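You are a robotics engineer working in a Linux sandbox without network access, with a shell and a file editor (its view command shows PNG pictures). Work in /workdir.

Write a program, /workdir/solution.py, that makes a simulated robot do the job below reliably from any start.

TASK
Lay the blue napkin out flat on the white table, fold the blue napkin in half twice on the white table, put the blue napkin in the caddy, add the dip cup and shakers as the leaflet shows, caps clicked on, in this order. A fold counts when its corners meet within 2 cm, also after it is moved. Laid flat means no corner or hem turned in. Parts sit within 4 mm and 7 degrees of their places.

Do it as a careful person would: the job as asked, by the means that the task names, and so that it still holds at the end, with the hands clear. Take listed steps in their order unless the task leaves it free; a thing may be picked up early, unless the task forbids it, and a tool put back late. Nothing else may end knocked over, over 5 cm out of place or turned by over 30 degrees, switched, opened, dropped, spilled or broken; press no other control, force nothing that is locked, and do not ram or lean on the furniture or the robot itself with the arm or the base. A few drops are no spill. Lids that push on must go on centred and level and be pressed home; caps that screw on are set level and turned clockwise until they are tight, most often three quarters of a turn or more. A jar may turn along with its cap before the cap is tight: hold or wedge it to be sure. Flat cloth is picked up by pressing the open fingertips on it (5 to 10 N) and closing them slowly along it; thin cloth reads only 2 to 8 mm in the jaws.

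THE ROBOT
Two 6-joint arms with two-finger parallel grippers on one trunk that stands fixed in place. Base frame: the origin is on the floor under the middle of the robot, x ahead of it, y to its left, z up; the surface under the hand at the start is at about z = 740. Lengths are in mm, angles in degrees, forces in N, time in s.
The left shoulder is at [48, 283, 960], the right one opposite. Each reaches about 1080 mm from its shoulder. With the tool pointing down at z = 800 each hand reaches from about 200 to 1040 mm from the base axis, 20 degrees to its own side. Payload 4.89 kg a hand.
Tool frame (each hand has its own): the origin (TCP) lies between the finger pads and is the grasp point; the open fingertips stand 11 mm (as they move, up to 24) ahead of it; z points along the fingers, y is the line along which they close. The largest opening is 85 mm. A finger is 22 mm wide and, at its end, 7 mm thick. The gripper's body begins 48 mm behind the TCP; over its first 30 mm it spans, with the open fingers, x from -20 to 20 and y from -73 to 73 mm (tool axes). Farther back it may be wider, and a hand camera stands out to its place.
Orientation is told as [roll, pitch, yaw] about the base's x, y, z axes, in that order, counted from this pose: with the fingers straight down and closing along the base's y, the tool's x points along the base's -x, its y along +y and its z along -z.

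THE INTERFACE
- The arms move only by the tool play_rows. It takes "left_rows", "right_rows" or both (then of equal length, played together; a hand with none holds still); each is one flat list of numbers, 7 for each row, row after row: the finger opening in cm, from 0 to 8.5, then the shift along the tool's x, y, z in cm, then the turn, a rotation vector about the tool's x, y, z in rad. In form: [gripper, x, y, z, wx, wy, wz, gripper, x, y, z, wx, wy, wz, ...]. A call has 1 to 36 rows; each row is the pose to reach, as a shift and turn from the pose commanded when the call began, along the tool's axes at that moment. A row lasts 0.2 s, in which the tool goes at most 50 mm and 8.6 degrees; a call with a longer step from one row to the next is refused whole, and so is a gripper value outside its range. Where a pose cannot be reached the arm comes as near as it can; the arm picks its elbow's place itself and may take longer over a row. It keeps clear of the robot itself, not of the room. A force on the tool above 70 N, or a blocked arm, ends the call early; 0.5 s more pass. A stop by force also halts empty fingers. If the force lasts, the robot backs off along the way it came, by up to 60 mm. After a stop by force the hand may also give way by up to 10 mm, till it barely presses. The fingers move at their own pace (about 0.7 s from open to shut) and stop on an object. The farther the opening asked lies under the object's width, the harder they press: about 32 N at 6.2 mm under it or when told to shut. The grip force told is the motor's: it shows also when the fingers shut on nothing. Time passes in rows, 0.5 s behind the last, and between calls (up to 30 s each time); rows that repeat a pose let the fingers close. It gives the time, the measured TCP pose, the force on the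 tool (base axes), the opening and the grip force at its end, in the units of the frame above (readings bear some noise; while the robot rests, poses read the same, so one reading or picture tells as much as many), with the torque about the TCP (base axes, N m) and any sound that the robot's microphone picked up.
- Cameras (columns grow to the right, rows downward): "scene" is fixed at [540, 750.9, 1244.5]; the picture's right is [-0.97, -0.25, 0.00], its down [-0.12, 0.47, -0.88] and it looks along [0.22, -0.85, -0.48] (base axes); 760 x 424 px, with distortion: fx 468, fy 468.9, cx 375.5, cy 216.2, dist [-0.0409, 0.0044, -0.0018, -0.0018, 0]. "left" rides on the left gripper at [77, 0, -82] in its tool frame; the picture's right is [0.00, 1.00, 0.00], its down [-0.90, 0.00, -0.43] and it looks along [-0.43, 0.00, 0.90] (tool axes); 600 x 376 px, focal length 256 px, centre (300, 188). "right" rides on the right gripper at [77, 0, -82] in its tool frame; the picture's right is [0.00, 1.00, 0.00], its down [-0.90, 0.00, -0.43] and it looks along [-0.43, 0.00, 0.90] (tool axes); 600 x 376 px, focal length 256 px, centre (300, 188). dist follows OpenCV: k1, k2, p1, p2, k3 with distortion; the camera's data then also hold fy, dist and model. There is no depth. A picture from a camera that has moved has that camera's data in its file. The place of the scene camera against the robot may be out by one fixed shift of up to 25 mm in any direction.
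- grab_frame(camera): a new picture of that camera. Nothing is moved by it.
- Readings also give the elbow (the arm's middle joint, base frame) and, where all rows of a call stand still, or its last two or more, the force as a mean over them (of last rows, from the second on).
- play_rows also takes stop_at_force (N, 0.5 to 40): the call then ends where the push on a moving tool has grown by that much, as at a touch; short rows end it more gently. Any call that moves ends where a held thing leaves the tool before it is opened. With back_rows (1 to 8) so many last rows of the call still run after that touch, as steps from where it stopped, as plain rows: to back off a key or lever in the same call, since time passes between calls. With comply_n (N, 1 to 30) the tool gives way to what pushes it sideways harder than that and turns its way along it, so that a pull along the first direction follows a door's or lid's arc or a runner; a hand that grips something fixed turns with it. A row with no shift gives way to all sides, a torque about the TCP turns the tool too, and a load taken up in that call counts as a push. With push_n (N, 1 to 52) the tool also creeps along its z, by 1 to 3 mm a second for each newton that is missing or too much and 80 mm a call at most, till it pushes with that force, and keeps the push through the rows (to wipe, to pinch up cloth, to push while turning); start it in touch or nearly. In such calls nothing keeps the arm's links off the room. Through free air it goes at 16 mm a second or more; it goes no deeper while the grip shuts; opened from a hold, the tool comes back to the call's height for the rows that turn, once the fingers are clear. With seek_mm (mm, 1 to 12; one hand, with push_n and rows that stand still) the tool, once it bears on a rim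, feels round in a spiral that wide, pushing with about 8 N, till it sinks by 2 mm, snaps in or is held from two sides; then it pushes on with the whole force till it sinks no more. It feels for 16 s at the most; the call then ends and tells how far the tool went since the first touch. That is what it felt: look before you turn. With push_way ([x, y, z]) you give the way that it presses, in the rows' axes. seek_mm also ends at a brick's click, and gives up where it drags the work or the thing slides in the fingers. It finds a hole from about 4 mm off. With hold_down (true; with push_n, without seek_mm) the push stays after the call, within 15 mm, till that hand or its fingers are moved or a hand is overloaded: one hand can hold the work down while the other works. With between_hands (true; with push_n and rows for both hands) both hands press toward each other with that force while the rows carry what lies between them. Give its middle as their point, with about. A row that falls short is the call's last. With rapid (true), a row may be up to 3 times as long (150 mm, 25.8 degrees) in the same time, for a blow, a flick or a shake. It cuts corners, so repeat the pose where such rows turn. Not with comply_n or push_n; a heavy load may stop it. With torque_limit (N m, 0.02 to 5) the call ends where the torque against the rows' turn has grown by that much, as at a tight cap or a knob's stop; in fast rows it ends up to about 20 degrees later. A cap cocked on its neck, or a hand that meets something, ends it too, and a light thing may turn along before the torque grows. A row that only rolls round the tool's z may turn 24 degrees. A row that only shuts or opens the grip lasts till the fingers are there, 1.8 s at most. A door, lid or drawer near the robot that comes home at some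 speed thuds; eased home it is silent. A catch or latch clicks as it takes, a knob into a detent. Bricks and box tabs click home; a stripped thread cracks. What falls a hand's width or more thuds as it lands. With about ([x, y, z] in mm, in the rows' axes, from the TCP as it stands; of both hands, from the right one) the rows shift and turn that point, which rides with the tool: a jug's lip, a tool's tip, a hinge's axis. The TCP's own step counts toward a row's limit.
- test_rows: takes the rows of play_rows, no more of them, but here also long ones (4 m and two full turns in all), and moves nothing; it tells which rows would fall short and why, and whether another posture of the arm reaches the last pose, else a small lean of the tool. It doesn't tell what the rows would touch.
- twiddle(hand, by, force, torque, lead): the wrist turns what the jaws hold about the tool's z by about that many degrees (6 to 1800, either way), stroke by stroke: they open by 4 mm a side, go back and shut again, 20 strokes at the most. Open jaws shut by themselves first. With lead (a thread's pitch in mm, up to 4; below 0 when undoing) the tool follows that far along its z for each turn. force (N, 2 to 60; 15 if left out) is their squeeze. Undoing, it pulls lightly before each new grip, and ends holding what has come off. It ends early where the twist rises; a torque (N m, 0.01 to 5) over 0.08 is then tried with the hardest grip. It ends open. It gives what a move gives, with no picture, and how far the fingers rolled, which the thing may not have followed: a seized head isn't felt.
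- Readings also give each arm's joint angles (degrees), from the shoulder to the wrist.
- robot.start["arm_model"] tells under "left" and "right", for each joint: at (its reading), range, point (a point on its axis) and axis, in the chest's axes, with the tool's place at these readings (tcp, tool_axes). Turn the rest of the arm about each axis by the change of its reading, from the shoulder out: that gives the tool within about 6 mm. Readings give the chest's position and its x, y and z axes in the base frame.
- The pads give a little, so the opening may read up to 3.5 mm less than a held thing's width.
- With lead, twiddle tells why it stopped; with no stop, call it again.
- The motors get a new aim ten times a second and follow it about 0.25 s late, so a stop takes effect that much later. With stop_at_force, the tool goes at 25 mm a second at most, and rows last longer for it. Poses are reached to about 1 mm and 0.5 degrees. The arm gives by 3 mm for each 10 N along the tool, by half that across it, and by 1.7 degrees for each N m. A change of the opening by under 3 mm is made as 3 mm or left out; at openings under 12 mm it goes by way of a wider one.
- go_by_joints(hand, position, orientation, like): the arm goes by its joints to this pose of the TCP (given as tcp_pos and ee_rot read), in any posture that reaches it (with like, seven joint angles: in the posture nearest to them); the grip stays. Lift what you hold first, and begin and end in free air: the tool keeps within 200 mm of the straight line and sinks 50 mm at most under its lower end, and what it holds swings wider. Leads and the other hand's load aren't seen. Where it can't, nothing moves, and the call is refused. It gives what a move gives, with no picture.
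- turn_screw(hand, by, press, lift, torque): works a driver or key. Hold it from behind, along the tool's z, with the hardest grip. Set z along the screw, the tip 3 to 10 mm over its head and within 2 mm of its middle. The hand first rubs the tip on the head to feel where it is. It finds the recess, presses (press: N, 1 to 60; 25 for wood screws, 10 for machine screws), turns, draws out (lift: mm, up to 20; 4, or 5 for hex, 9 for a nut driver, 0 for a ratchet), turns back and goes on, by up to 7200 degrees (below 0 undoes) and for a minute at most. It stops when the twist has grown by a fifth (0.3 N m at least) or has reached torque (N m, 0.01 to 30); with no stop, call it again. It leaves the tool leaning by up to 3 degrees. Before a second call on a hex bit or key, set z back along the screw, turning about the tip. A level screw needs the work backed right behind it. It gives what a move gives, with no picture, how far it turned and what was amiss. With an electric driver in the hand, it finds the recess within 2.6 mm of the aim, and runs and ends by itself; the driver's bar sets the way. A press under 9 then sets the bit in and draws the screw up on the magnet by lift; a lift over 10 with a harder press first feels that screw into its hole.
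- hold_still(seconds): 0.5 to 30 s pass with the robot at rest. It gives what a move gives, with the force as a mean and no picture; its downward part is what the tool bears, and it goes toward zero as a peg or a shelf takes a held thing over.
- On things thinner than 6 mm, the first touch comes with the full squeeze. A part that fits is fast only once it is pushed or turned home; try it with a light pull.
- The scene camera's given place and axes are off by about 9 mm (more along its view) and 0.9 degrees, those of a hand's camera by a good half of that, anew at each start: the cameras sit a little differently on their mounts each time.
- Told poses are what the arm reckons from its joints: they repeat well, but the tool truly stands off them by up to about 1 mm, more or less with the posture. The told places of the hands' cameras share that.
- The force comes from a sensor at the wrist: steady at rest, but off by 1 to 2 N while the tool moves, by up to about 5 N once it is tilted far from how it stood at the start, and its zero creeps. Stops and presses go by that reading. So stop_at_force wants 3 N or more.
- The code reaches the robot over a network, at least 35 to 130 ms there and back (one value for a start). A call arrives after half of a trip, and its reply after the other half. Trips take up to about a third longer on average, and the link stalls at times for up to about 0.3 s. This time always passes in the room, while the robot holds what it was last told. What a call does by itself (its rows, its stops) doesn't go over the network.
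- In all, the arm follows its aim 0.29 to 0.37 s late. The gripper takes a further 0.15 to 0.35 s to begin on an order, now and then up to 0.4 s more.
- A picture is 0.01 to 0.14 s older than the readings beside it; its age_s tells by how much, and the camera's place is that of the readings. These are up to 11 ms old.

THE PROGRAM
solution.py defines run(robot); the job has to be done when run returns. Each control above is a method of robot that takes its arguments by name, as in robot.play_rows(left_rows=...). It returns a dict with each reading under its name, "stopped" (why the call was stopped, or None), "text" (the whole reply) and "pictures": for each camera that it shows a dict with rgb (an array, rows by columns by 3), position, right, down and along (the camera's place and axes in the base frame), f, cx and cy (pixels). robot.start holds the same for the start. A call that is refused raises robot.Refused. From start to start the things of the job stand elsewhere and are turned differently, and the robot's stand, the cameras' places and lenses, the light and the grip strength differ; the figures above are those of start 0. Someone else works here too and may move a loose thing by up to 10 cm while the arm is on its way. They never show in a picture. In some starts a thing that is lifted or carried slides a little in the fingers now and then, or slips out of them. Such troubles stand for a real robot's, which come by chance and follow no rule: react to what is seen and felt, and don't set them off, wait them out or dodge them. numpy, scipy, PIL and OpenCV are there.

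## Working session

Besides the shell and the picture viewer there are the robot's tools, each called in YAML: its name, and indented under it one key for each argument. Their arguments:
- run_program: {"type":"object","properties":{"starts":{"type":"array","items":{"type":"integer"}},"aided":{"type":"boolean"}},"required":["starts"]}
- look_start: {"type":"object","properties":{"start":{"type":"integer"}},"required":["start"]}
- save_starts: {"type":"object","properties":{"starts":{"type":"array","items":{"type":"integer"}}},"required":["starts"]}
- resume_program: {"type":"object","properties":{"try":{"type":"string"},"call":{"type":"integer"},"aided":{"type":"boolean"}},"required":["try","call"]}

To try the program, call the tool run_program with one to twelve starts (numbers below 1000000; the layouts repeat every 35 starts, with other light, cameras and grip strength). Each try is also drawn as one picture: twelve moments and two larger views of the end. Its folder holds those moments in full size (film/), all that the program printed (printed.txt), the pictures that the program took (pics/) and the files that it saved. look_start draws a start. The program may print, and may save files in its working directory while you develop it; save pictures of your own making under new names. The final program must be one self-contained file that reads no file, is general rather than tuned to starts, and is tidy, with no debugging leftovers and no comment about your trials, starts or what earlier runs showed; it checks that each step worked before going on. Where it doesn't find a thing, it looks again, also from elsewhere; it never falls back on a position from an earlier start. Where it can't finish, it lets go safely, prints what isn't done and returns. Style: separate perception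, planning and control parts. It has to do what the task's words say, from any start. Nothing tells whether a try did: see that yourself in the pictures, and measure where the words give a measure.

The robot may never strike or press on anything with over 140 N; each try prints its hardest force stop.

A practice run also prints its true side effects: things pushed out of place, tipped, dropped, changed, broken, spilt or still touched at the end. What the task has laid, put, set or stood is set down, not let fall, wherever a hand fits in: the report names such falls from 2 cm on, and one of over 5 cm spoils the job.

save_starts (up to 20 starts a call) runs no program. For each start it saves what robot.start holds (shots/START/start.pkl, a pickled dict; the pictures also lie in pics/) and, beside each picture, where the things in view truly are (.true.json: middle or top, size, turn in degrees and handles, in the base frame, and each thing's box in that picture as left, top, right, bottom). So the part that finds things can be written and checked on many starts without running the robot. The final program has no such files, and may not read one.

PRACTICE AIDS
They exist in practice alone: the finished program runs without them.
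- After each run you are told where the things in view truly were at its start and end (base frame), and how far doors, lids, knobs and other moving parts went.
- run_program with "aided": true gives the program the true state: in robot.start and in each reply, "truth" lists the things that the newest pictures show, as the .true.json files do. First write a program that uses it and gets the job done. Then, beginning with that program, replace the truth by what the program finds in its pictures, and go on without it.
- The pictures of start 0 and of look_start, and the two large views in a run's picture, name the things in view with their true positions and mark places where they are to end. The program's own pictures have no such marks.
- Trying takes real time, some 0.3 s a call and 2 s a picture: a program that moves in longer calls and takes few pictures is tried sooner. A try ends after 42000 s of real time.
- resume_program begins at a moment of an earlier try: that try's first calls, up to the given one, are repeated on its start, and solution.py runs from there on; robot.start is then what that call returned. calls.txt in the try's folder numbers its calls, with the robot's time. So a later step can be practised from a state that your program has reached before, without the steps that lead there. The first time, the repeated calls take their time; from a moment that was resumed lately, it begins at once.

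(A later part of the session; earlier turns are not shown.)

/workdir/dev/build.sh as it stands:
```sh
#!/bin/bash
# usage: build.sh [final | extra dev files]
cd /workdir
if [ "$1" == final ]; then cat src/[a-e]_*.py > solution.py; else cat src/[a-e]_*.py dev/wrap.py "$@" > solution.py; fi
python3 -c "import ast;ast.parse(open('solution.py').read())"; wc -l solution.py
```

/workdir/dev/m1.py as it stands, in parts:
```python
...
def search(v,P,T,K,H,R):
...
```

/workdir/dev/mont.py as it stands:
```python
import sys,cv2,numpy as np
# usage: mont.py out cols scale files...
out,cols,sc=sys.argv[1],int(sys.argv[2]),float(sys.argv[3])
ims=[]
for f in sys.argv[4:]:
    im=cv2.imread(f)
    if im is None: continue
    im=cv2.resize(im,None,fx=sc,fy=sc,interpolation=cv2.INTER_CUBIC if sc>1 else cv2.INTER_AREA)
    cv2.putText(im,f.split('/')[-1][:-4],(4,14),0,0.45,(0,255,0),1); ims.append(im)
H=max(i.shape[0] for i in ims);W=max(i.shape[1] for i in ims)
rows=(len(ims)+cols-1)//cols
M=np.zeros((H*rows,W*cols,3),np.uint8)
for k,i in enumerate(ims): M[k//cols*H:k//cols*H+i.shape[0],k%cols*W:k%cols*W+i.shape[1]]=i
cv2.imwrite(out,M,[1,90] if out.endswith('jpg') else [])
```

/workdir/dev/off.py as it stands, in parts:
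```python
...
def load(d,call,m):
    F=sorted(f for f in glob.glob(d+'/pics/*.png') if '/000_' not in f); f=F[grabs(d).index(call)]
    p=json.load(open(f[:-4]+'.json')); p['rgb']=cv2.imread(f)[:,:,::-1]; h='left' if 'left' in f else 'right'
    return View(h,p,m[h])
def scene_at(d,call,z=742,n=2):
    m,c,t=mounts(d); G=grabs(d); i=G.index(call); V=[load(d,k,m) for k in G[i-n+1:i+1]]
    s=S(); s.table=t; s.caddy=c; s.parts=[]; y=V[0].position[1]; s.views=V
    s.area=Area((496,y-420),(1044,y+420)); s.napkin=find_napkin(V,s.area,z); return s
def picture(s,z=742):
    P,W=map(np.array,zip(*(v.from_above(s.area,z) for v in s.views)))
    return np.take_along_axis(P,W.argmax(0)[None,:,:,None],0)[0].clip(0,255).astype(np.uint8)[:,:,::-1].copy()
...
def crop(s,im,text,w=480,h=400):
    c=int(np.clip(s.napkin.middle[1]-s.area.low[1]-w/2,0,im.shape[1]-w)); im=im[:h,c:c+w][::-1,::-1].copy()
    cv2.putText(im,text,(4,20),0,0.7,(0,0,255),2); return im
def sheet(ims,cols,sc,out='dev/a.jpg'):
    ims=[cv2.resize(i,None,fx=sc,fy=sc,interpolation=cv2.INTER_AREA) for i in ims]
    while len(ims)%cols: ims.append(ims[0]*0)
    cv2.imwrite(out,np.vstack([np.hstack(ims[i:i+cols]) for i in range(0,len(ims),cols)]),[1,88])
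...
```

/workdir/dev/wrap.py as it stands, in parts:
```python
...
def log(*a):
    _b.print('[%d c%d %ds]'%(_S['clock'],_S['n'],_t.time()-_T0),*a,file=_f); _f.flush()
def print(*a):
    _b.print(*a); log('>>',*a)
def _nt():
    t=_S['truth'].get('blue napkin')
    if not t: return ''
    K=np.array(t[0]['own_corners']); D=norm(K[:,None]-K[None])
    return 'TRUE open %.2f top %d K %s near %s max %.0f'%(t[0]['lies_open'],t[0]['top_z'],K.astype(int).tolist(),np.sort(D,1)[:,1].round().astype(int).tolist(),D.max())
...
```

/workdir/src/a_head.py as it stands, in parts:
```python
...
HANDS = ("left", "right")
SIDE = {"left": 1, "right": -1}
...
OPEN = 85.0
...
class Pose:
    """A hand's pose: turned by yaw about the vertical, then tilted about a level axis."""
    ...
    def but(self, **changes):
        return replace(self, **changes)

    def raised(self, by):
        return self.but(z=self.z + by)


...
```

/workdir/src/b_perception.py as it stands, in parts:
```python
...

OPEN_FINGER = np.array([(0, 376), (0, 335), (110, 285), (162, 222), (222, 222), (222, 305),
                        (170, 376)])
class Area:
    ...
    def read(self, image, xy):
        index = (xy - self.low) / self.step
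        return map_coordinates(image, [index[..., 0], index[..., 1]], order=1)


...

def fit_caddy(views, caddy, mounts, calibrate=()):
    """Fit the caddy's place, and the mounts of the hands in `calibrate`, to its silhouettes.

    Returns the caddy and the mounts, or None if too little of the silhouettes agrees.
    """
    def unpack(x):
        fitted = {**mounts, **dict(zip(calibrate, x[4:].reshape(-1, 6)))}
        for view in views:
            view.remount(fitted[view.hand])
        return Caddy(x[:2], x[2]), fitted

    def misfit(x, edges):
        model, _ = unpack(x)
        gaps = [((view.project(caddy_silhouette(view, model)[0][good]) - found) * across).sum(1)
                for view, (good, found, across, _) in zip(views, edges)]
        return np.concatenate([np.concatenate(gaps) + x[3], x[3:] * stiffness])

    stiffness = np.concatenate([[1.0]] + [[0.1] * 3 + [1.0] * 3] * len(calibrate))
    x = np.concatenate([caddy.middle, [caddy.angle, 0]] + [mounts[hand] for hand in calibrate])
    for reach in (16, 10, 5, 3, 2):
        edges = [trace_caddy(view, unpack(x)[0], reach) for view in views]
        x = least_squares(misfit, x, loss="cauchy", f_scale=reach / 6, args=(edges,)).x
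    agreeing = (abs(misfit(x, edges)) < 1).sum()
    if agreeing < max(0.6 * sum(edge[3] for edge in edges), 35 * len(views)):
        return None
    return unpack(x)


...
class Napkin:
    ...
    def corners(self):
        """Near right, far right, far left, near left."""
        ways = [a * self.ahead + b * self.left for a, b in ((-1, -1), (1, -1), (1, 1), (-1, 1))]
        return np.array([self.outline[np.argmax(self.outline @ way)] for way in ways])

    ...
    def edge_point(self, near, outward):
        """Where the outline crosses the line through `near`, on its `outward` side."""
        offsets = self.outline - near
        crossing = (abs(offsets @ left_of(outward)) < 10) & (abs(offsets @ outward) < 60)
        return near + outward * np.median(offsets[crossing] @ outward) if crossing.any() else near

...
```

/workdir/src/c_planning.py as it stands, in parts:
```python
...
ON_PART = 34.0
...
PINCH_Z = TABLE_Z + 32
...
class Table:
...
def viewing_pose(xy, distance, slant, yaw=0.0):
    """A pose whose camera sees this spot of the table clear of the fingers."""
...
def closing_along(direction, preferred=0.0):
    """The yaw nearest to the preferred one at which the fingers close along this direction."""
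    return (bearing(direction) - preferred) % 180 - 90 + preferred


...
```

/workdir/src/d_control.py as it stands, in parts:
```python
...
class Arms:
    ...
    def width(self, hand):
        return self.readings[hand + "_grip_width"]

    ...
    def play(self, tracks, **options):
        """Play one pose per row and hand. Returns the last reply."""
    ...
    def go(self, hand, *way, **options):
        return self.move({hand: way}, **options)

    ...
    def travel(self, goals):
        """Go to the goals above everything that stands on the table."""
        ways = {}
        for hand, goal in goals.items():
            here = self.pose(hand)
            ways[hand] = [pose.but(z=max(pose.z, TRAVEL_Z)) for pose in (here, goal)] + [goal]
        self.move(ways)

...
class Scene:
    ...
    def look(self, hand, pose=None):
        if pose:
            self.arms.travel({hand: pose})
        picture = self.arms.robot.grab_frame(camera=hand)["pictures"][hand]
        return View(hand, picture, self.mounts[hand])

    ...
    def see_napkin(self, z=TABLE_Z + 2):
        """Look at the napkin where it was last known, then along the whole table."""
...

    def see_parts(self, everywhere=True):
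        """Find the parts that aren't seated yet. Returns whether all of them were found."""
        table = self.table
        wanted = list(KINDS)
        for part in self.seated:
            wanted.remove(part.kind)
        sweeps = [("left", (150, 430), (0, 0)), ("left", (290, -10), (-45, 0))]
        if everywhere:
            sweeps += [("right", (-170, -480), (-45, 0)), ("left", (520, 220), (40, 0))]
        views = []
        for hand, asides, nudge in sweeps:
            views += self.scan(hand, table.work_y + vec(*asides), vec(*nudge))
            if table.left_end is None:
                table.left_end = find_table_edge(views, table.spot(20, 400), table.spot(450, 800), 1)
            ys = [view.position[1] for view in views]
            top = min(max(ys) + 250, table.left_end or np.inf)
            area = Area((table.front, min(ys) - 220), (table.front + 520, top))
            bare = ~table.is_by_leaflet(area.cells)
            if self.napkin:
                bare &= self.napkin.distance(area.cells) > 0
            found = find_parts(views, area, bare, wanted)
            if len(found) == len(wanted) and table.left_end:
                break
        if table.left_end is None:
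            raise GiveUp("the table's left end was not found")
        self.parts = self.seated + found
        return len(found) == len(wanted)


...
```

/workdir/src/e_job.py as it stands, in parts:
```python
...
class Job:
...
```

run_program:
  starts: [100,101,103,104,105,109,113,114,119]
  aided: true

```text
start 100: the program ran to its end; ended at 511 s after 235 calls; force stops 0; side effects: none; picture: runs/026_start100/film.png
truly, at the start (base frame, mm): blue napkin middle [856.0, 215.0, 757.0], its own corners [[769.0, 270.0, 741.0], [764.0, 172.0, 749.0], [953.0, 227.0, 741.0], [931.0, 311.0, 741.0]], 23% lying open; white table top [820.0, -55.0, 740.0], turned 0.0 degrees; caddy top [657.0, -365.0, 745.0], turned -90.0 degrees; salt shaker middle [676.0, 42.0, 775.0], turned -88.0 degrees; pepper shaker middle [656.0, 410.0, 775.0], turned -115.0 degrees; dip cup middle [564.0, 221.0, 762.0], turned 8.0 degrees; shaker cap middle [714.0, 309.0, 748.0], turned 143.0 degrees; shaker cap middle [612.0, 140.0, 748.0], turned 12.0 degrees; caddy middle [689.0, -365.0, 754.0], turned -90.0 degrees; caddy leaflet middle [975.0, -102.0, 873.0], turned -82.0 degrees
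truly, at the end (base frame, mm): blue napkin middle [679.0, -21.0, 741.0], its own corners [[522.0, -197.0, 742.0], [854.0, -176.0, 741.0], [840.0, 153.0, 741.0], [525.0, 125.0, 750.0]], 99% lying open; white table top [820.0, -55.0, 740.0], turned 0.0 degrees; caddy top [657.0, -365.0, 745.0], turned -90.0 degrees; salt shaker middle [563.0, 414.0, 775.0], turned -88.0 degrees; pepper shaker middle [656.0, 410.0, 775.0], turned -115.0 degrees; dip cup middle [562.0, 317.0, 762.0], turned 7.0 degrees; shaker cap middle [714.0, 309.0, 748.0], turned 143.0 degrees; shaker cap middle [801.0, 354.0, 748.0], turned 11.0 degrees; caddy middle [689.0, -365.0, 754.0], turned -90.0 degrees
stopped: 8 tries were not enough for the napkin folded in the caddy. Not done: the napkin folded in the caddy, the dip cup seated, the salt shaker seated, the pepper shaker seated, the cap on the salt shaker, the cap on the pepper shaker

start 101: the program ran to its end; ended at 523 s after 227 calls; force stops 0; side effects: none; picture: runs/026_start101/film.png
truly, at the start (base frame, mm): blue napkin middle [849.0, 117.0, 756.0], its own corners [[755.0, 172.0, 741.0], [761.0, 80.0, 756.0], [922.0, 51.0, 741.0], [872.0, 218.0, 741.0]], 26% lying open; white table top [820.0, -155.0, 740.0], turned 0.0 degrees; caddy top [657.0, -465.0, 745.0], turned -90.0 degrees; salt shaker middle [695.0, 255.0, 775.0], turned -107.0 degrees; pepper shaker middle [687.0, 183.0, 775.0], turned 160.0 degrees; dip cup middle [695.0, -22.0, 762.0], turned -18.0 degrees; shaker cap middle [574.0, 228.0, 748.0], turned 27.0 degrees; shaker cap middle [640.0, 91.0, 748.0], turned -9.0 degrees; caddy middle [689.0, -465.0, 754.0], turned -90.0 degrees
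truly, at the end (base frame, mm): blue napkin middle [690.0, -105.0, 742.0], its own corners [[851.0, 56.0, 757.0], [830.0, -271.0, 751.0], [517.0, -268.0, 741.0], [534.0, 68.0, 745.0]], 95% lying open; white table top [820.0, -155.0, 740.0], turned 0.0 degrees; caddy top [657.0, -465.0, 745.0], turned -90.0 degrees; salt shaker middle [695.0, 255.0, 775.0], turned -107.0 degrees; pepper shaker middle [687.0, 183.0, 775.0], turned 160.0 degrees; dip cup middle [621.0, 325.0, 762.0], turned -23.0 degrees; shaker cap middle [574.0, 228.0, 748.0], turned 27.0 degrees; shaker cap middle [789.0, 253.0, 748.0], turned -8.0 degrees; caddy middle [689.0, -465.0, 754.0], turned -90.0 degrees
stopped: 8 tries were not enough for the napkin folded in the caddy. Not done: the napkin folded in the caddy, the dip cup seated, the salt shaker seated, the pepper shaker seated, the cap on the salt shaker, the cap on the pepper shaker

start 103: the program ran to its end; ended at 530 s after 241 calls; force stops 0; side effects: none; picture: runs/026_start103/film.png
truly, at the start (base frame, mm): blue napkin middle [853.0, 256.0, 759.0], its own corners [[758.0, 303.0, 741.0], [763.0, 209.0, 747.0], [891.0, 307.0, 773.0], [908.0, 357.0, 741.0]], 19% lying open; white table top [820.0, -55.0, 740.0], turned 0.0 degrees; caddy top [657.0, -365.0, 745.0], turned -90.0 degrees; salt shaker middle [569.0, 280.0, 775.0], turned 154.0 degrees; pepper shaker middle [745.0, 329.0, 775.0], turned -38.0 degrees; dip cup middle [653.0, 452.0, 762.0], turned 21.0 degrees; shaker cap middle [561.0, 101.0, 748.0], turned 101.0 degrees; shaker cap middle [666.0, 188.0, 748.0], turned 103.0 degrees; caddy middle [689.0, -365.0, 754.0], turned -90.0 degrees; caddy leaflet middle [987.0, -107.0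, 873.0], turned -87.0 degrees
truly, at the end (base frame, mm): blue napkin middle [695.0, -13.0, 742.0], its own corners [[846.0, 159.0, 749.0], [534.0, 139.0, 762.0], [540.0, -187.0, 741.0], [862.0, -155.0, 741.0]], 95% lying open; white table top [820.0, -55.0, 740.0], turned 0.0 degrees; caddy top [657.0, -365.0, 745.0], turned -90.0 degrees; salt shaker middle [574.0, 319.0, 775.0], turned 154.0 degrees; pepper shaker middle [745.0, 329.0, 775.0], turned -38.0 degrees; dip cup middle [653.0, 452.0, 762.0], turned 21.0 degrees; shaker cap middle [549.0, 426.0, 748.0], turned 101.0 degrees; shaker cap middle [825.0, 390.0, 748.0], turned 103.0 degrees; caddy middle [689.0, -365.0, 754.0], turned -90.0 degrees
stopped: 8 tries were not enough for the napkin folded in the caddy. Not done: the napkin folded in the caddy, the dip cup seated, the salt shaker seated, the pepper shaker seated, the cap on the salt shaker, the cap on the pepper shaker

start 104: the program ran to its end; ended at 670 s after 312 calls; force stops 0; side effects: none; picture: runs/026_start104/film.png
truly, at the start (base frame, mm): blue napkin middle [846.0, 382.0, 759.0], its own corners [[720.0, 398.0, 741.0], [763.0, 318.0, 766.0], [948.0, 364.0, 741.0], [846.0, 492.0, 741.0]], 29% lying open; white table top [820.0, 45.0, 740.0], turned 0.0 degrees; caddy top [657.0, -265.0, 745.0], turned -90.0 degrees; salt shaker middle [564.0, 271.0, 775.0], turned -88.0 degrees; pepper shaker middle [557.0, 454.0, 775.0], turned -64.0 degrees; dip cup middle [651.0, 345.0, 762.0], turned -50.0 degrees; shaker cap middle [693.0, 542.0, 748.0], turned 9.0 degrees; shaker cap middle [747.0, 413.0, 748.0], turned -114.0 degrees; caddy middle [689.0, -265.0, 754.0], turned -90.0 degrees; caddy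 leaflet middle [983.0, -90.0, 873.0], turned -80.0 degrees
truly, at the end (base frame, mm): blue napkin middle [695.0, 79.0, 742.0], its own corners [[845.0, 251.0, 755.0], [848.0, -54.0, 759.0], [538.0, -77.0, 756.0], [523.0, 240.0, 741.0]], 93% lying open; white table top [820.0, 45.0, 740.0], turned 0.0 degrees; caddy top [657.0, -265.0, 745.0], turned -90.0 degrees; salt shaker middle [597.0, 549.0, 775.0], turned -88.0 degrees; pepper shaker middle [557.0, 454.0, 775.0], turned -64.0 degrees; dip cup middle [643.0, 417.0, 762.0], turned -50.0 degrees; shaker cap middle [693.0, 542.0, 748.0], turned 9.0 degrees; shaker cap middle [723.0, 410.0, 748.0], turned -84.0 degrees; caddy middle [689.0, -265.0, 754.0], turned -90.0 degrees
stopped: 8 tries were not enough for the napkin folded in the caddy. Not done: the napkin folded in the caddy, the dip cup seated, the salt shaker seated, the pepper shaker seated, the cap on the salt shaker, the cap on the pepper shaker

start 105: the program ran to its end; ended at 765 s after 391 calls; force stops 0; side effects: none; picture: runs/026_start105/film.png
truly, at the start (base frame, mm): blue napkin middle [830.0, 210.0, 758.0], its own corners [[736.0, 257.0, 741.0], [730.0, 156.0, 755.0], [926.0, 158.0, 741.0], [888.0, 310.0, 741.0]], 26% lying open; white table top [820.0, -55.0, 740.0], turned 0.0 degrees; caddy top [657.0, -365.0, 745.0], turned -90.0 degrees; salt shaker middle [685.0, 131.0, 775.0], turned -175.0 degrees; pepper shaker middle [832.0, 334.0, 775.0], turned -172.0 degrees; dip cup middle [674.0, 42.0, 762.0], turned -76.0 degrees; shaker cap middle [569.0, 213.0, 748.0], turned 74.0 degrees; shaker cap middle [610.0, 312.0, 748.0], turned -175.0 degrees; caddy middle [689.0, -365.0, 754.0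], turned -90.0 degrees; caddy leaflet middle [988.0, -125.0, 873.0], turned -98.0 degrees
truly, at the end (base frame, mm): blue napkin middle [664.0, -360.0, 750.0], its own corners [[575.0, -407.0, 746.0], [594.0, -424.0, 749.0], [578.0, -430.0, 759.0], [594.0, -430.0, 750.0]], 25% lying open; white table top [820.0, -55.0, 740.0], turned 0.0 degrees; caddy top [662.0, -365.0, 745.0], turned -90.0 degrees; salt shaker middle [673.0, -97.0, 775.0], turned -180.0 degrees; pepper shaker middle [832.0, 334.0, 775.0], turned -172.0 degrees; dip cup middle [801.0, -366.0, 770.0], turned -75.0 degrees; shaker cap middle [546.0, 390.0, 748.0], turned 74.0 degrees; shaker cap middle [610.0, 312.0, 748.0], turned -175.0 degrees; caddy middle [694.0, -365.0, 754.0], turned -90.0 degrees
done: the napkin folded in the caddy
done: the dip cup seated
trying again: the salt shaker is no longer where it was seen
trying again: the salt shaker is no longer where it was seen
trying again: the salt shaker is no longer where it was seen
trying again: the salt shaker is no longer where it was seen
trying again: the salt shaker is no longer where it was seen
stopped: 5 tries were not enough for the salt shaker seated. Not done: the salt shaker seated, the pepper shaker seated, the cap on the salt shaker, the cap on the pepper shaker

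start 109: the program ran to its end; ended at 546 s after 243 calls; force stops 0; side effects: none; picture: runs/026_start109/film.png
truly, at the start (base frame, mm): blue napkin middle [769.0, 245.0, 760.0], its own corners [[667.0, 291.0, 741.0], [673.0, 195.0, 748.0], [815.0, 308.0, 775.0], [853.0, 332.0, 741.0]], 21% lying open; white table top [820.0, -55.0, 740.0], turned 0.0 degrees; caddy top [657.0, -365.0, 745.0], turned -90.0 degrees; salt shaker middle [583.0, 75.0, 775.0], turned 165.0 degrees; pepper shaker middle [588.0, 328.0, 775.0], turned 148.0 degrees; dip cup middle [655.0, 320.0, 762.0], turned -180.0 degrees; shaker cap middle [732.0, 464.0, 748.0], turned -46.0 degrees; shaker cap middle [730.0, 302.0, 748.0], turned 9.0 degrees; caddy middle [689.0, -365.0, 754.0], turned -90.0 degrees; caddy leaflet middle [997.0, -128.0, 873.0], turned -90.0 degrees
truly, at the end (base frame, mm): blue napkin middle [693.0, 3.0, 742.0], its own corners [[839.0, -169.0, 757.0], [847.0, 126.0, 742.0], [542.0, 182.0, 741.0], [522.0, -149.0, 741.0]], 92% lying open; white table top [820.0, -55.0, 740.0], turned 0.0 degrees; caddy top [657.0, -365.0, 745.0], turned -90.0 degrees; salt shaker middle [643.0, 413.0, 775.0], turned 163.0 degrees; pepper shaker middle [588.0, 328.0, 775.0], turned 148.0 degrees; dip cup middle [655.0, 320.0, 762.0], turned -180.0 degrees; shaker cap middle [732.0, 464.0, 748.0], turned -46.0 degrees; shaker cap middle [730.0, 302.0, 748.0], turned 9.0 degrees; caddy middle [689.0, -365.0, 754.0], turned -90.0 degrees
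stopped: 8 tries were not enough for the napkin folded in the caddy. Not done: the napkin folded in the caddy, the dip cup seated, the salt shaker seated, the pepper shaker seated, the cap on the salt shaker, the cap on the pepper shaker

start 113: the program ran to its end; ended at 527 s after 226 calls; force stops 0; side effects: none; picture: runs/026_start113/film.png
truly, at the start (base frame, mm): blue napkin middle [843.0, 373.0, 758.0], its own corners [[734.0, 383.0, 740.0], [791.0, 288.0, 741.0], [943.0, 345.0, 741.0], [868.0, 487.0, 741.0]], 23% lying open; white table top [820.0, 45.0, 740.0], turned 0.0 degrees; caddy top [657.0, -265.0, 745.0], turned -90.0 degrees; salt shaker middle [687.0, 131.0, 775.0], turned -47.0 degrees; pepper shaker middle [648.0, 309.0, 775.0], turned 49.0 degrees; dip cup middle [665.0, 394.0, 762.0], turned -34.0 degrees; shaker cap middle [691.0, 495.0, 748.0], turned 19.0 degrees; shaker cap middle [534.0, 457.0, 748.0], turned -68.0 degrees; caddy middle [689.0, -265.0, 754.0], turned -90.0 degrees
truly, at the end (base frame, mm): blue napkin middle [697.0, 101.0, 741.0], its own corners [[522.0, -54.0, 746.0], [553.0, 277.0, 752.0], [800.0, 253.0, 745.0], [813.0, -67.0, 742.0]], 90% lying open; white table top [820.0, 45.0, 740.0], turned 0.0 degrees; caddy top [657.0, -265.0, 745.0], turned -90.0 degrees; salt shaker middle [779.0, 538.0, 775.0], turned -47.0 degrees; pepper shaker middle [598.0, 538.0, 775.0], turned 49.0 degrees; dip cup middle [665.0, 394.0, 762.0], turned -34.0 degrees; shaker cap middle [691.0, 495.0, 748.0], turned 19.0 degrees; shaker cap middle [534.0, 457.0, 748.0], turned -68.0 degrees; caddy middle [689.0, -265.0, 754.0], turned -90.0 degrees
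stopped: 8 tries were not enough for the napkin folded in the caddy. Not done: the napkin folded in the caddy, the dip cup seated, the salt shaker seated, the pepper shaker seated, the cap on the salt shaker, the cap on the pepper shaker

start 114: the program ran to its end; ended at 505 s after 238 calls; force stops 0; side effects: none; picture: runs/026_start114/film.png
truly, at the start (base frame, mm): blue napkin middle [872.0, 252.0, 757.0], its own corners [[769.0, 263.0, 741.0], [804.0, 175.0, 751.0], [955.0, 195.0, 741.0], [871.0, 359.0, 741.0]], 24% lying open; white table top [820.0, -55.0, 740.0], turned 0.0 degrees; caddy top [657.0, -365.0, 745.0], turned -90.0 degrees; salt shaker middle [578.0, 218.0, 775.0], turned 131.0 degrees; pepper shaker middle [590.0, 370.0, 775.0], turned -38.0 degrees; dip cup middle [658.0, 217.0, 762.0], turned 77.0 degrees; shaker cap middle [680.0, 24.0, 748.0], turned 15.0 degrees; shaker cap middle [698.0, 353.0, 748.0], turned 104.0 degrees; caddy middle [689.0, -365.0, 754.0], turned -90.0 degrees
truly, at the end (base frame, mm): blue napkin middle [688.0, 20.0, 741.0], its own corners [[839.0, -164.0, 741.0], [505.0, -127.0, 746.0], [544.0, 204.0, 748.0], [850.0, 143.0, 743.0]], 98% lying open; white table top [820.0, -55.0, 740.0], turned 0.0 degrees; caddy top [657.0, -365.0, 745.0], turned -90.0 degrees; salt shaker middle [656.0, 449.0, 775.0], turned 131.0 degrees; pepper shaker middle [590.0, 370.0, 775.0], turned -38.0 degrees; dip cup middle [800.0, 352.0, 762.0], turned 77.0 degrees; shaker cap middle [752.0, 436.0, 748.0], turned 15.0 degrees; shaker cap middle [698.0, 353.0, 748.0], turned 104.0 degrees; caddy middle [689.0, -365.0, 754.0], turned -90.0 degrees
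trying again: stopped in row 1 (left hand): the held thing left the tool; the commanded pose is now the measured one
trying again: stopped in row 1 (left hand): the held thing left the tool; the commanded pose is now the measured one
stopped: 8 tries were not enough for the napkin folded in the caddy. Not done: the napkin folded in the caddy, the dip cup seated, the salt shaker seated, the pepper shaker seated, the cap on the salt shaker, the cap on the pepper shaker

start 119: the program ran to its end; ended at 545 s after 240 calls; force stops 0; side effects: none; picture: runs/026_start119/film.png
truly, at the start (base frame, mm): blue napkin middle [822.0, 139.0, 758.0], its own corners [[711.0, 189.0, 741.0], [755.0, 73.0, 748.0], [874.0, 129.0, 774.0], [871.0, 250.0, 741.0]], 22% lying open; white table top [820.0, -155.0, 740.0], turned 0.0 degrees; caddy top [657.0, -465.0, 745.0], turned -90.0 degrees; salt shaker middle [651.0, 403.0, 775.0], turned 18.0 degrees; pepper shaker middle [728.0, 224.0, 775.0], turned -52.0 degrees; dip cup middle [671.0, 292.0, 762.0], turned 97.0 degrees; shaker cap middle [589.0, 347.0, 748.0], turned -96.0 degrees; shaker cap middle [697.0, 22.0, 748.0], turned -30.0 degrees; caddy middle [689.0, -465.0, 754.0], turned -90.0 degrees; caddy leaflet middle [971.0, -208.0, 873.0], turned -88.0 degrees
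truly, at the end (base frame, mm): blue napkin middle [696.0, -94.0, 742.0], its own corners [[863.0, 63.0, 746.0], [853.0, -258.0, 743.0], [530.0, -257.0, 754.0], [535.0, 72.0, 748.0]], 96% lying open; white table top [820.0, -155.0, 740.0], turned 0.0 degrees; caddy top [657.0, -465.0, 745.0], turned -90.0 degrees; salt shaker middle [651.0, 403.0, 775.0], turned 18.0 degrees; pepper shaker middle [728.0, 224.0, 775.0], turned -52.0 degrees; dip cup middle [671.0, 292.0, 762.0], turned 97.0 degrees; shaker cap middle [589.0, 347.0, 748.0], turned -96.0 degrees; shaker cap middle [609.0, 219.0, 748.0], turned -30.0 degrees; caddy middle [689.0, -465.0, 754.0], turned -90.0 degrees
trying again: the right hand pinched no cloth
stopped: 8 tries were not enough for the napkin folded in the caddy. Not done: the napkin folded in the caddy, the dip cup seated, the salt shaker seated, the pepper shaker seated, the cap on the salt shaker, the cap on the pepper shaker
```

```bash
cd /workdir; cat > dev/sum.py <<'E'
import sys,glob,re
for d in sorted(glob.glob('runs/%s_*'%sys.argv[1])):
    L=open(d+'/log.txt').read().split('\n'); o=[]
    for a,b in zip(L,L[1:]):
        if 'variant' in a: o.append('v'+a.split('variant')[1].strip())
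        if 'leant' in a: o.append('LEANT')
        if '>>' in a: o.append('{'+a.split('>> ')[1][:48].replace('trying again: ','')+'}')
        m=re.search(r'(shake_out|lay_by_hem|fold_first|fold_second|lay_in_tray|heap_in_middle)$',a)
        if m:
            k={'shake_out':'S','lay_by_hem':'H','fold_first':'F1','fold_second':'F2','lay_in_tray':'T','heap_in_middle':'heap'}[m.group(1)]
            c=re.search(r'cover (\S+)',b); t=re.search(r'open (\S+)',b); s=re.search(r'sides \[(.*?)\]',b)
            o.append('%s@%s'%(k,b.split()[1][1:])+(':%s/%s'%(c.group(1)[1:4],t.group(1)[1:] if t else '') if c else '')+('(%d)'%min(map(float,s.group(1).split())) if c and float(c.group(1))>.88 else ''))
    print(d[9:],' '.join(o),L[-2].split(']')[0])
E
python3 dev/sum.py 026
```

```text
start100 v18.0 S@113:.64/.66 H@129:.95/.96(319) H@145:.98/.99(315) H@160:.96/.95(319) H@175:.97/.97(316) S@199:.65/.66 H@215:.89/.91(299) H@235 {stopped: 8 tries were not enough for the napkin } [511 c235 1208s
start101 v30.0 S@106:.76/.76 H@122:.95/.94(302) H@137:.97/.97(314) H@152:.94/.93(299) H@167:.97/.97(312) S@191:.93/.94(292) H@206:.90/.91(301) H@227 {stopped: 8 tries were not enough for the napkin } [522 c227 1320s
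start103 v30.0 S@118:.56/.58 H@134:.89/.90(292) H@150:.95/.96(306) H@165:.88/.89(298) H@181:.96/.96(313) S@205:.73/.75 H@221:.87/.88 H@241 {stopped: 8 tries were not enough for the napkin } [530 c241 1267s
start104 v30.0 heap@120:.16/.18 S@173:.39/.40 H@193:.48/.49 S@218:.30/.32 S@243:.85/.86 H@259:.91/.92(310) H@275:.94/.95(318) H@291:.90/.91(314) H@312 {stopped: 8 tries were not enough for the napkin } [670 c312 1671s
start105 v45.0 S@120:.76/.77 H@135:.95/.95(318) H@151:.97/.97(320) F1@165:.50/.51 F2@179:.23/.25 T@192:.24/.25 {done: the napkin folded in the caddy} {done: the dip cup seated} {the salt shaker is no longer where} {the salt shaker is no longer where} {the salt shaker is no longer where} {the salt shaker is no longer where} {the salt shaker is no longer where} {stopped: 5 tries were not enough for the salt sh} [765 c391 1325s
start109 v45.0 S@122:.89/.91(266) H@137:.97/.96(323) H@152:.97/.98(303) H@167:.96/.97(317) H@183:.96/.96(315) S@207:.70/.71 H@223:.92/.95(302) H@243 {stopped: 8 tries were not enough for the napkin } [546 c243 1223s
start113 v18.0 S@104:.78/.80 H@120:.96/.97(322) H@135:.96/.98(319) H@150:.96/.97(324) H@165:.96/.97(316) S@189:.55/.58 H@205:.90/.92(304) H@226 {stopped: 8 tries were not enough for the napkin } [526 c226 1258s
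start114 v30.0 S@116:.81/.82 H@131:.96/.97(319) H@146:.97/.97(318) {stopped in row 1 (left hand): the } {stopped in row 1 (left hand): the } S@202:.95/.95(315) H@217:.87/.88 H@238 {stopped: 8 tries were not enough for the napkin } [505 c238 1134s
start119 v30.0 {the right hand pinched no cloth} S@133:.49/.50 H@149:.84/.82 H@165:.94/.95(318) H@180:.90/.91(300) H@195:.96/.96(316) S@219:.73/.74 H@240 {stopped: 8 tries were not enough for the napkin } [545 c240 1442s
```

```bash
cd /workdir; cat > dev/hs.py <<'E'
# sheet of states after the given step: hs.py run step cols scale [starts...]
exec(open('dev/off.py').read())
ims=[]
for d in sorted(glob.glob('runs/%s_*'%sys.argv[1])):
    if sys.argv[5:] and d.split('start')[1] not in sys.argv[5:]: continue
    L=open(d+'/log.txt').read().split('\n')
    for a,b in zip(L,L[1:]):
        if re.search('(%s)$'%sys.argv[2],a) and ' napkin ' in b:
            call=int(b.split()[1][1:]); s=scene_at(d,call); im=picture(s); n=s.napkin
            t=re.search(r'open (\S+)',b)
            ims.append(crop(s,im,'%s c%d %.2f %s'%(d[-3:],call,n.cover,t.group(1) if t else ''),420,390))
sheet(ims,int(sys.argv[3]),float(sys.argv[4]))
E
python3 dev/hs.py 026 'lay_by_hem' 7 0.64 100 101 103 104 105 109
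```

```text
(no output)
```

View /workdir/dev/a.jpg

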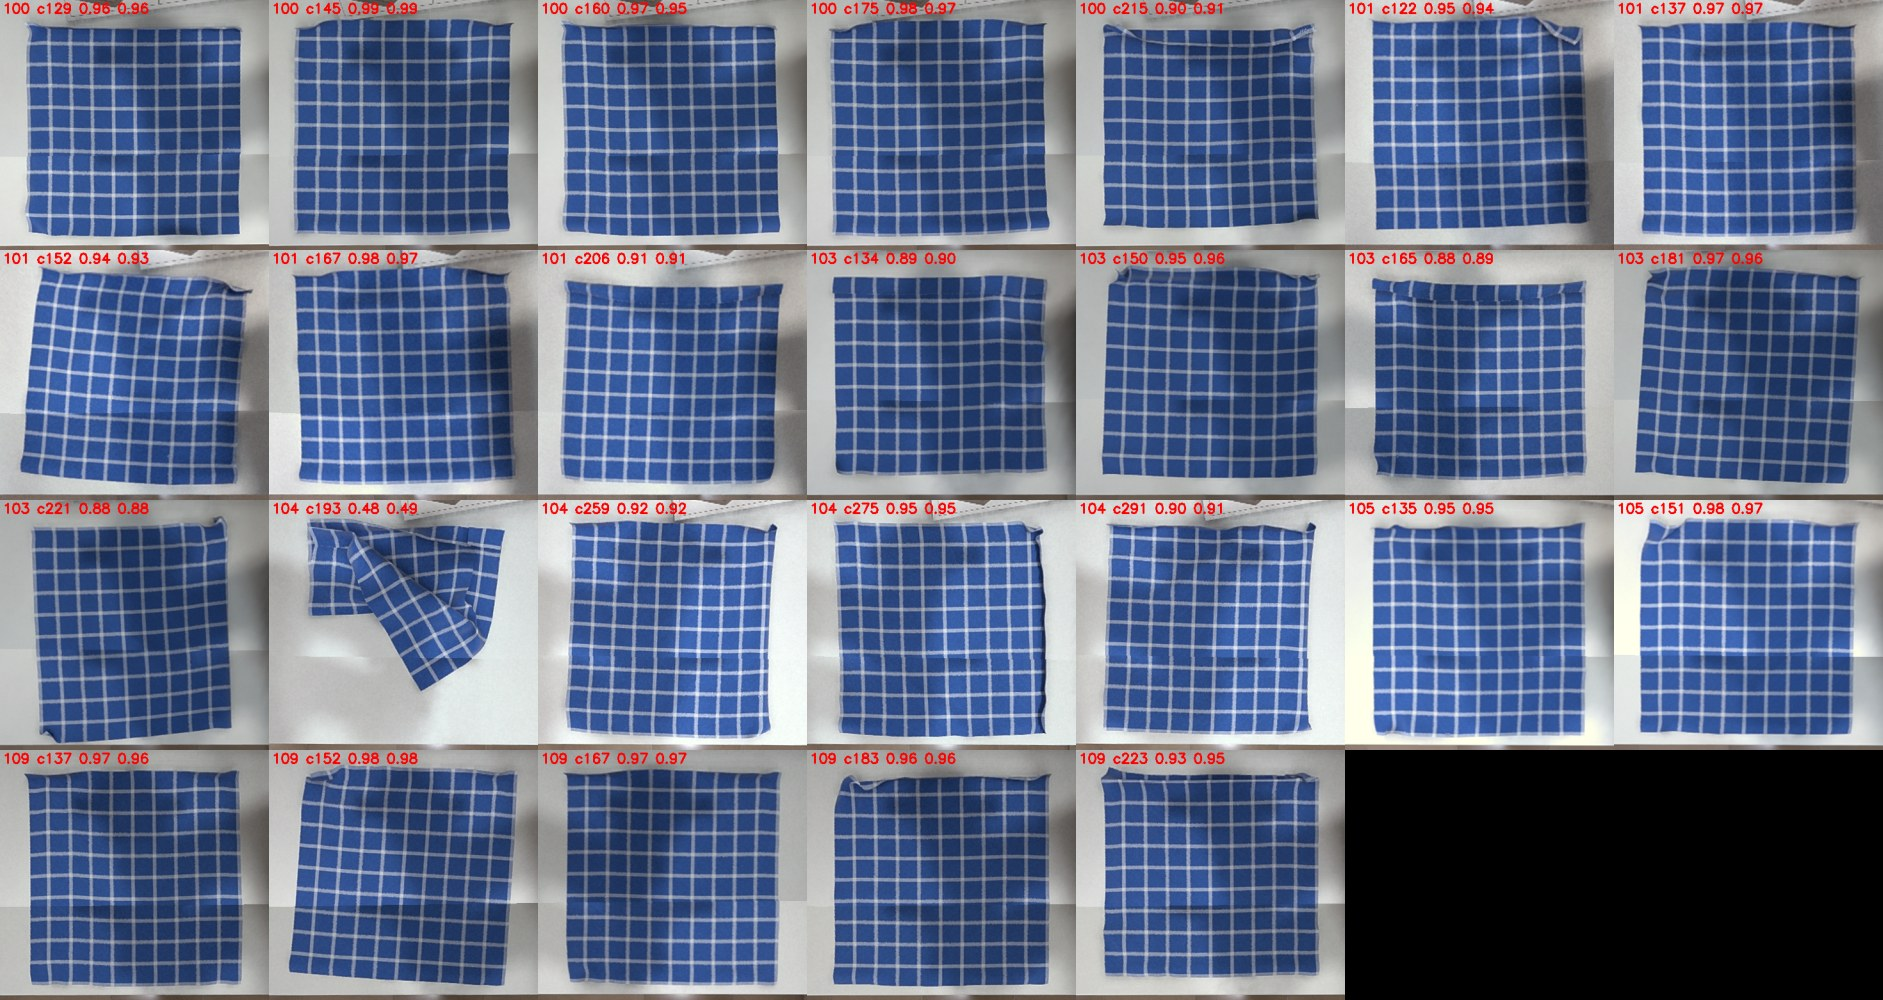

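```bash
cd /workdir; cat > dev/res.sh <<'E'
#!/bin/bash
# usage: res.sh run_folder experiment.py : builds a solution that resumes with that run's calibration
cd /workdir
python3 - "$1" > /tmp/state.py <<'P'
import sys,re
L=open('runs/'+sys.argv[1]+'/log.txt').read().split('\n')
l=[l for l in L if 'calibrate' in l][0].split('calibrate ')[1].replace('np.float64','').replace('array','np.array')
c,rest=l.split(' Table('); t,m=rest.split(' {',1)
le=[l for l in L if 'see_parts' in l][0].split()[5]
print('''
def resumed(robot):
    job=Job(robot); s=job.scene; s.caddy=%s; s.table=Table(%s; s.mounts={%s; s.table.left_end=%s
    for h in HANDS:
        w=robot.start[h+'_grip_width']; job.arms.opening[h]=min(w,OPEN) if robot.start[h+'_finger_force']<5 else (0 if w<20 else ON_PART)
    return job
'''%(c,t,m,le))
P
dev/build.sh /tmp/state.py "${@:2}"
E
chmod +x dev/res.sh; cat > dev/i1.py <<'E'
def snap(job,name,hand,pose):
    v=job.scene.look(hand,pose); cv2.imwrite(name+'.jpg',v.rgb.clip(0,255).astype(np.uint8)[:,:,::-1]); log(name,_nt())
def iron(job,hand,spot,out,F,depth=42,width=80):
    arms=job.arms
    pose=Pose(spot-depth*out,PINCH_Z-3,closing_along(out,-20*SIDE[hand]),0)
    arms.travel({hand:pose.raised(60)}); arms.go(hand,pose.raised(10),pose)
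    here=arms.pose(hand)
    op=[0]*4+list(np.linspace(0,width,11)[1:])+[width]*3
    arms.play({hand:[here.but(xy=here.xy+0.02*(i%2),opening=o) for i,o in enumerate(op)]},push_n=F)
    log('ironed',arms.pose(hand).z,arms.readings[hand+'_wrist_force'],arms.width(hand))
    arms.go(hand,arms.pose(hand).raised(60))
def custom(robot):
    job=resumed(robot); s=job.scene
    n=s.see_napkin(); K=n.corners()
    def shots(tag,hand,k):
        snap(job,tag,hand,viewing_pose(k,190,45,-SIDE[hand]*60 if False else 0))
    for hand,k,sg,F in (('left',K[2],1,4),('right',K[1],-1,8)):
        shots(hand+'_0',hand,k)
        spot=n.edge_point(k-sg*18*n.left,n.ahead)
        iron(job,hand,spot+6*n.ahead,n.ahead,F)
        shots(hand+'_1',hand,k)
        iron(job,hand,spot+6*n.ahead-sg*24*n.left,n.ahead,F)
        shots(hand+'_2',hand,k)
        job.arms.rest()
    s.see_napkin()
E
dev/res.sh 026_start100 dev/i1.py; grep "c129 " runs/026_start100/log.txt | cut -c1-300
```

```text
1633 solution.py
[261 c129 584s] napkin [681.7  -9. ] size [332.3 332.6] ang -0 sides [319.  330.1 322.  325.1] cover 0.959 TRUE open 0.96 top 754 K [[846, 157, 754], [525, 155, 743], [519, -174, 742], [831, -175, 750]] near [321, 321, 312, 312] max 465
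```

resume_program:
  try: "026_start100"
  call: 129
  aided: true

```text
start 100: the program ran to its end; ended at 328 s after 26 calls; force stops 0; side effects: taster napkin is still touched; picture: runs/027_start100/film.png
truly, at the start (base frame, mm): blue napkin middle [856.0, 215.0, 757.0], its own corners [[769.0, 270.0, 741.0], [764.0, 172.0, 749.0], [953.0, 227.0, 741.0], [931.0, 311.0, 741.0]], 23% lying open; white table top [820.0, -55.0, 740.0], turned 0.0 degrees; caddy top [657.0, -365.0, 745.0], turned -90.0 degrees; salt shaker middle [676.0, 42.0, 775.0], turned -88.0 degrees; pepper shaker middle [656.0, 410.0, 775.0], turned -115.0 degrees; dip cup middle [564.0, 221.0, 762.0], turned 8.0 degrees; shaker cap middle [714.0, 309.0, 748.0], turned 143.0 degrees; shaker cap middle [612.0, 140.0, 748.0], turned 12.0 degrees; caddy middle [689.0, -365.0, 754.0], turned -90.0 degrees; caddy leaflet middle [975.0, -102.0, 873.0], turned -82.0 degrees
truly, at the end (base frame, mm): blue napkin middle [693.0, -8.0, 744.0], its own corners [[861.0, 158.0, 745.0], [534.0, 157.0, 743.0], [526.0, -173.0, 742.0], [853.0, -170.0, 798.0]], 97% lying open; white table top [820.0, -55.0, 740.0], turned 0.0 degrees; caddy top [657.0, -365.0, 745.0], turned -90.0 degrees; salt shaker middle [563.0, 414.0, 775.0], turned -88.0 degrees; pepper shaker middle [656.0, 410.0, 775.0], turned -115.0 degrees; dip cup middle [562.0, 317.0, 762.0], turned 7.0 degrees; shaker cap middle [714.0, 309.0, 748.0], turned 143.0 degrees; shaker cap middle [801.0, 354.0, 748.0], turned 11.0 degrees; caddy leaflet middle [975.0, -102.0, 873.0], turned -82.0 degrees; caddy middle [689.0, -365.0, 754.0], turned -90.0 degrees
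EXC
```

```bash
cd /workdir; cut -c1-230 runs/027_start100/log.txt; ls runs/027_start100; d=runs/027_start100; python3 dev/mont.py dev/a.jpg 3 1 $(ls $d/left_*.jpg $d/right_*.jpg)
```

```text
[265 c4 425s] napkin [681.9  -8.8] size [332.5 332.4] ang -0 sides [318.  329.2 324.  325. ] cover 0.959 TRUE open 0.96 top 754 K [[846, 157, 754], [525, 155, 743], [519, -174, 742], [831, -175, 750]] near [321, 321, 312, 312] max
[273 c7 431s] left_0 TRUE open 0.96 top 754 K [[846, 157, 754], [525, 155, 743], [519, -174, 742], [831, -175, 750]] near [321, 321, 312, 312] max 465
[285 c10 453s] ironed 754.2 [-0.5, 0.1, 5.2] 80.8
[291 c13 459s] left_1 TRUE open 0.96 top 755 K [[852, 158, 745], [526, 155, 743], [519, -174, 742], [831, -173, 750]] near [326, 326, 312, 312] max 470
[301 c16 475s] ironed 754.1 [-1.4, 1.2, 5.4] 81.1
[307 c19 482s] left_2 TRUE open 0.96 top 755 K [[861, 157, 745], [532, 160, 742], [522, -170, 742], [834, -172, 751]] near [329, 329, 312, 312] max 471
[314 c22 487s] right_0 TRUE open 0.96 top 755 K [[861, 157, 745], [532, 160, 742], [522, -170, 742], [834, -172, 751]] near [329, 329, 312, 312] max 471
[327 c25 510s] ironed 753.8 [-0.5, -0.4, 8.6] 80.8
[328 c26 513s]    note: play_rows stopped in row 2 (right hand): the held thing left the tool; the commanded pose is now the measured one
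[328 c26 513s] Traceback (most recent call last):
  File "solution.py", line 1598, in run
    try: (globals().get('custom') or _run)(_R(robot))
         ~~~~~~~~~~~~~~~~~~~~~~~~~~~~~~~~~^^^^^^^^^^^
  File "solution.py", line 1628, in custom
    iron(job,hand,spot+6*n.ahead,n.ahead,F)
    ~~~~^^^^^^^^^^^^^^^^^^^^^^^^^^^^^^^^^^^
  File "solution.py", line 1619, in iron
    arms.go(hand,arms.pose(hand).raised(60))
    ~~~~~~~^^^^^^^^^^^^^^^^^^^^^^^^^^^^^^^^^
  File "solution.py", line 906, in go
    return self.move({hand: way}, **options)
           ~~~~~~~~~^^^^^^^^^^^^^^^^^^^^^^^^
  File "solution.py", line 900, in move
    raise Setback(stopped)
<run_path>.Setback: stopped in row 2 (right hand): the held thing left the tool; the commanded pose is now the measured one

[328 c26 513s] END TRUE open 0.97 top 798 K [[861, 158, 745], [534, 157, 743], [526, -173, 742], [853, -170, 798]] near [327, 327, 330, 332] max 471
calls.txt
film
film.png
left_0.jpg
left_1.jpg
left_2.jpg
log.txt
nap_004.jpg
pics
printed.txt
right_0.jpg
solution.py
```

View /workdir/dev/a.jpg

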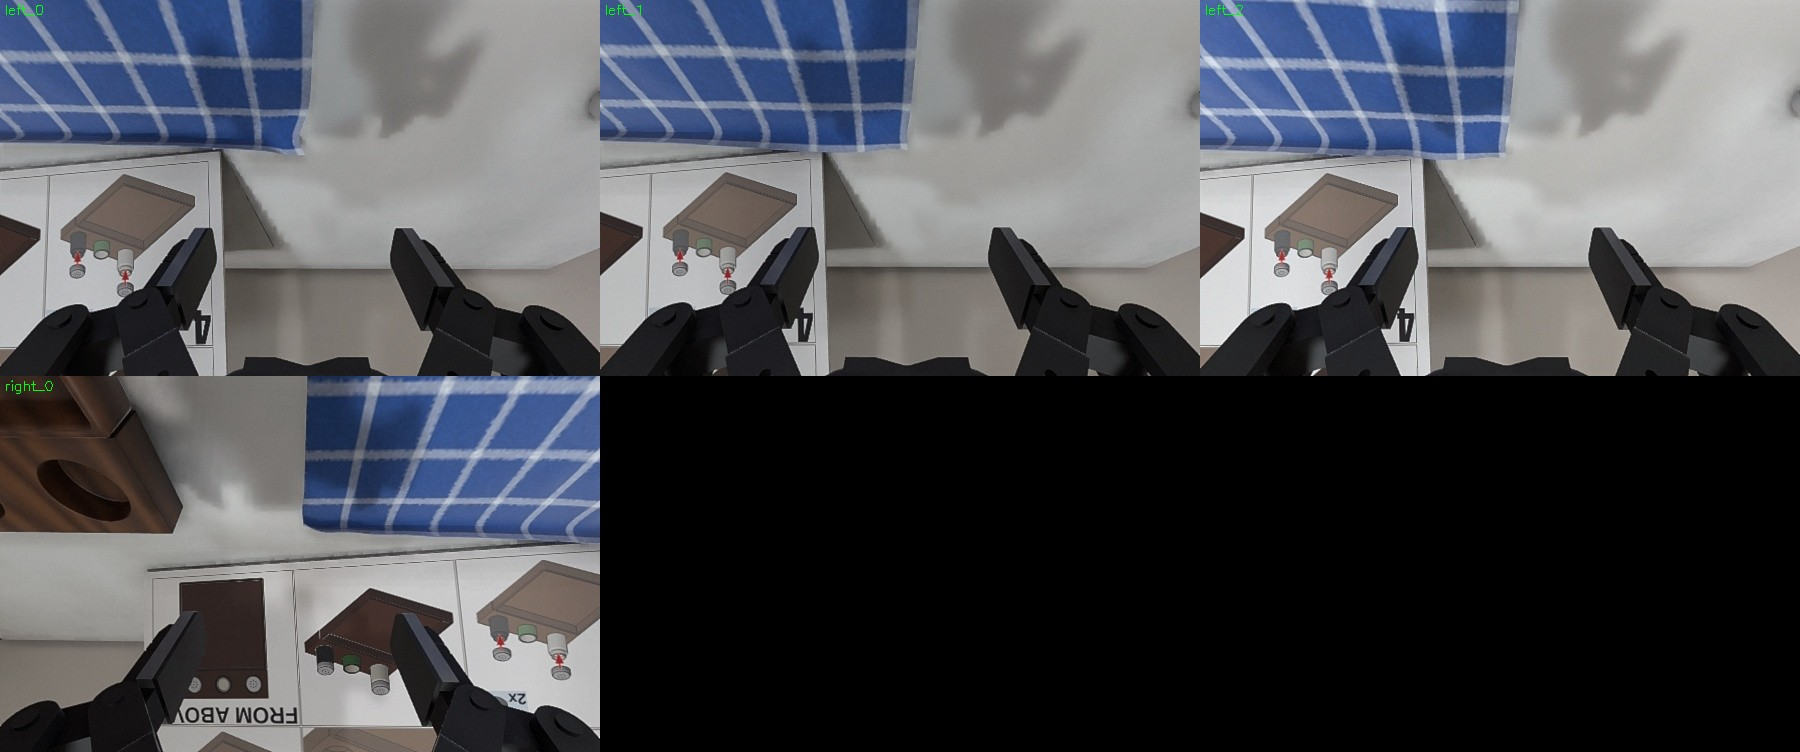

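```bash
cd /workdir; ls runs/027_start100/film; python3 - <<'E'
import json,glob,numpy as np
out=[]
for s in range(35):
    T={}
    for f in glob.glob(f'shots/{s}/pics/*.true.json'):
        d=json.load(open(f)); d=d if isinstance(d,list) else d.get('things',d)
        for t in d: T[t['name']]=t
    if 'caddy leaflet' in T:
        t=T['caddy leaflet']
        if not out: print(t)
        out.append((s,t['centre'][0],t['centre'][1]-T['white table']['top'][1],t['turn']if 'turn' in t else t.get('yaw')))
print(out)
E
python3 -c "
import cv2,glob
f=sorted(glob.glob('/workdir/runs/027_start100/film/*'))
im=cv2.imread('/workdir/runs/027_start100/film.png'); print(im.shape); cv2.imwrite('/workdir/dev/a.jpg',im[im.shape[0]*45//100:])"
```

```text
00_0s.png
01_19s.png
02_41s.png
03_68s.png
04_89s.png
05_106s.png
06_127s.png
07_150s.png
08_189s.png
09_239s.png
10_285s.png
11_328s.png
{'name': 'caddy leaflet', 'centre': [988.0, -125.0, 873.0], 'size': [420.0, 193.0, 265.0], 'yaw': -98.0, 'tilt': 0, 'foot_top_z': [740.0, 1005.0], 'box': [0, 312, 222, 376]}
[(0, 988.0, -70.0, -98.0), (5, 954.0, -131.0, -93.0), (6, 974.0, -63.0, -99.0), (9, 943.0, -148.0, -90.0), (14, 971.0, -53.0, -88.0), (17, 1035.0, -122.0, -88.0), (18, 1001.0, -150.0, -84.0), (20, 1017.0, -82.0, -90.0), (24, 954.0, -44.0, -91.0), (25, 991.0, -30.0, -84.0), (32, 963.0, -40.0, -86.0)]
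(1000, 1280, 3)
```

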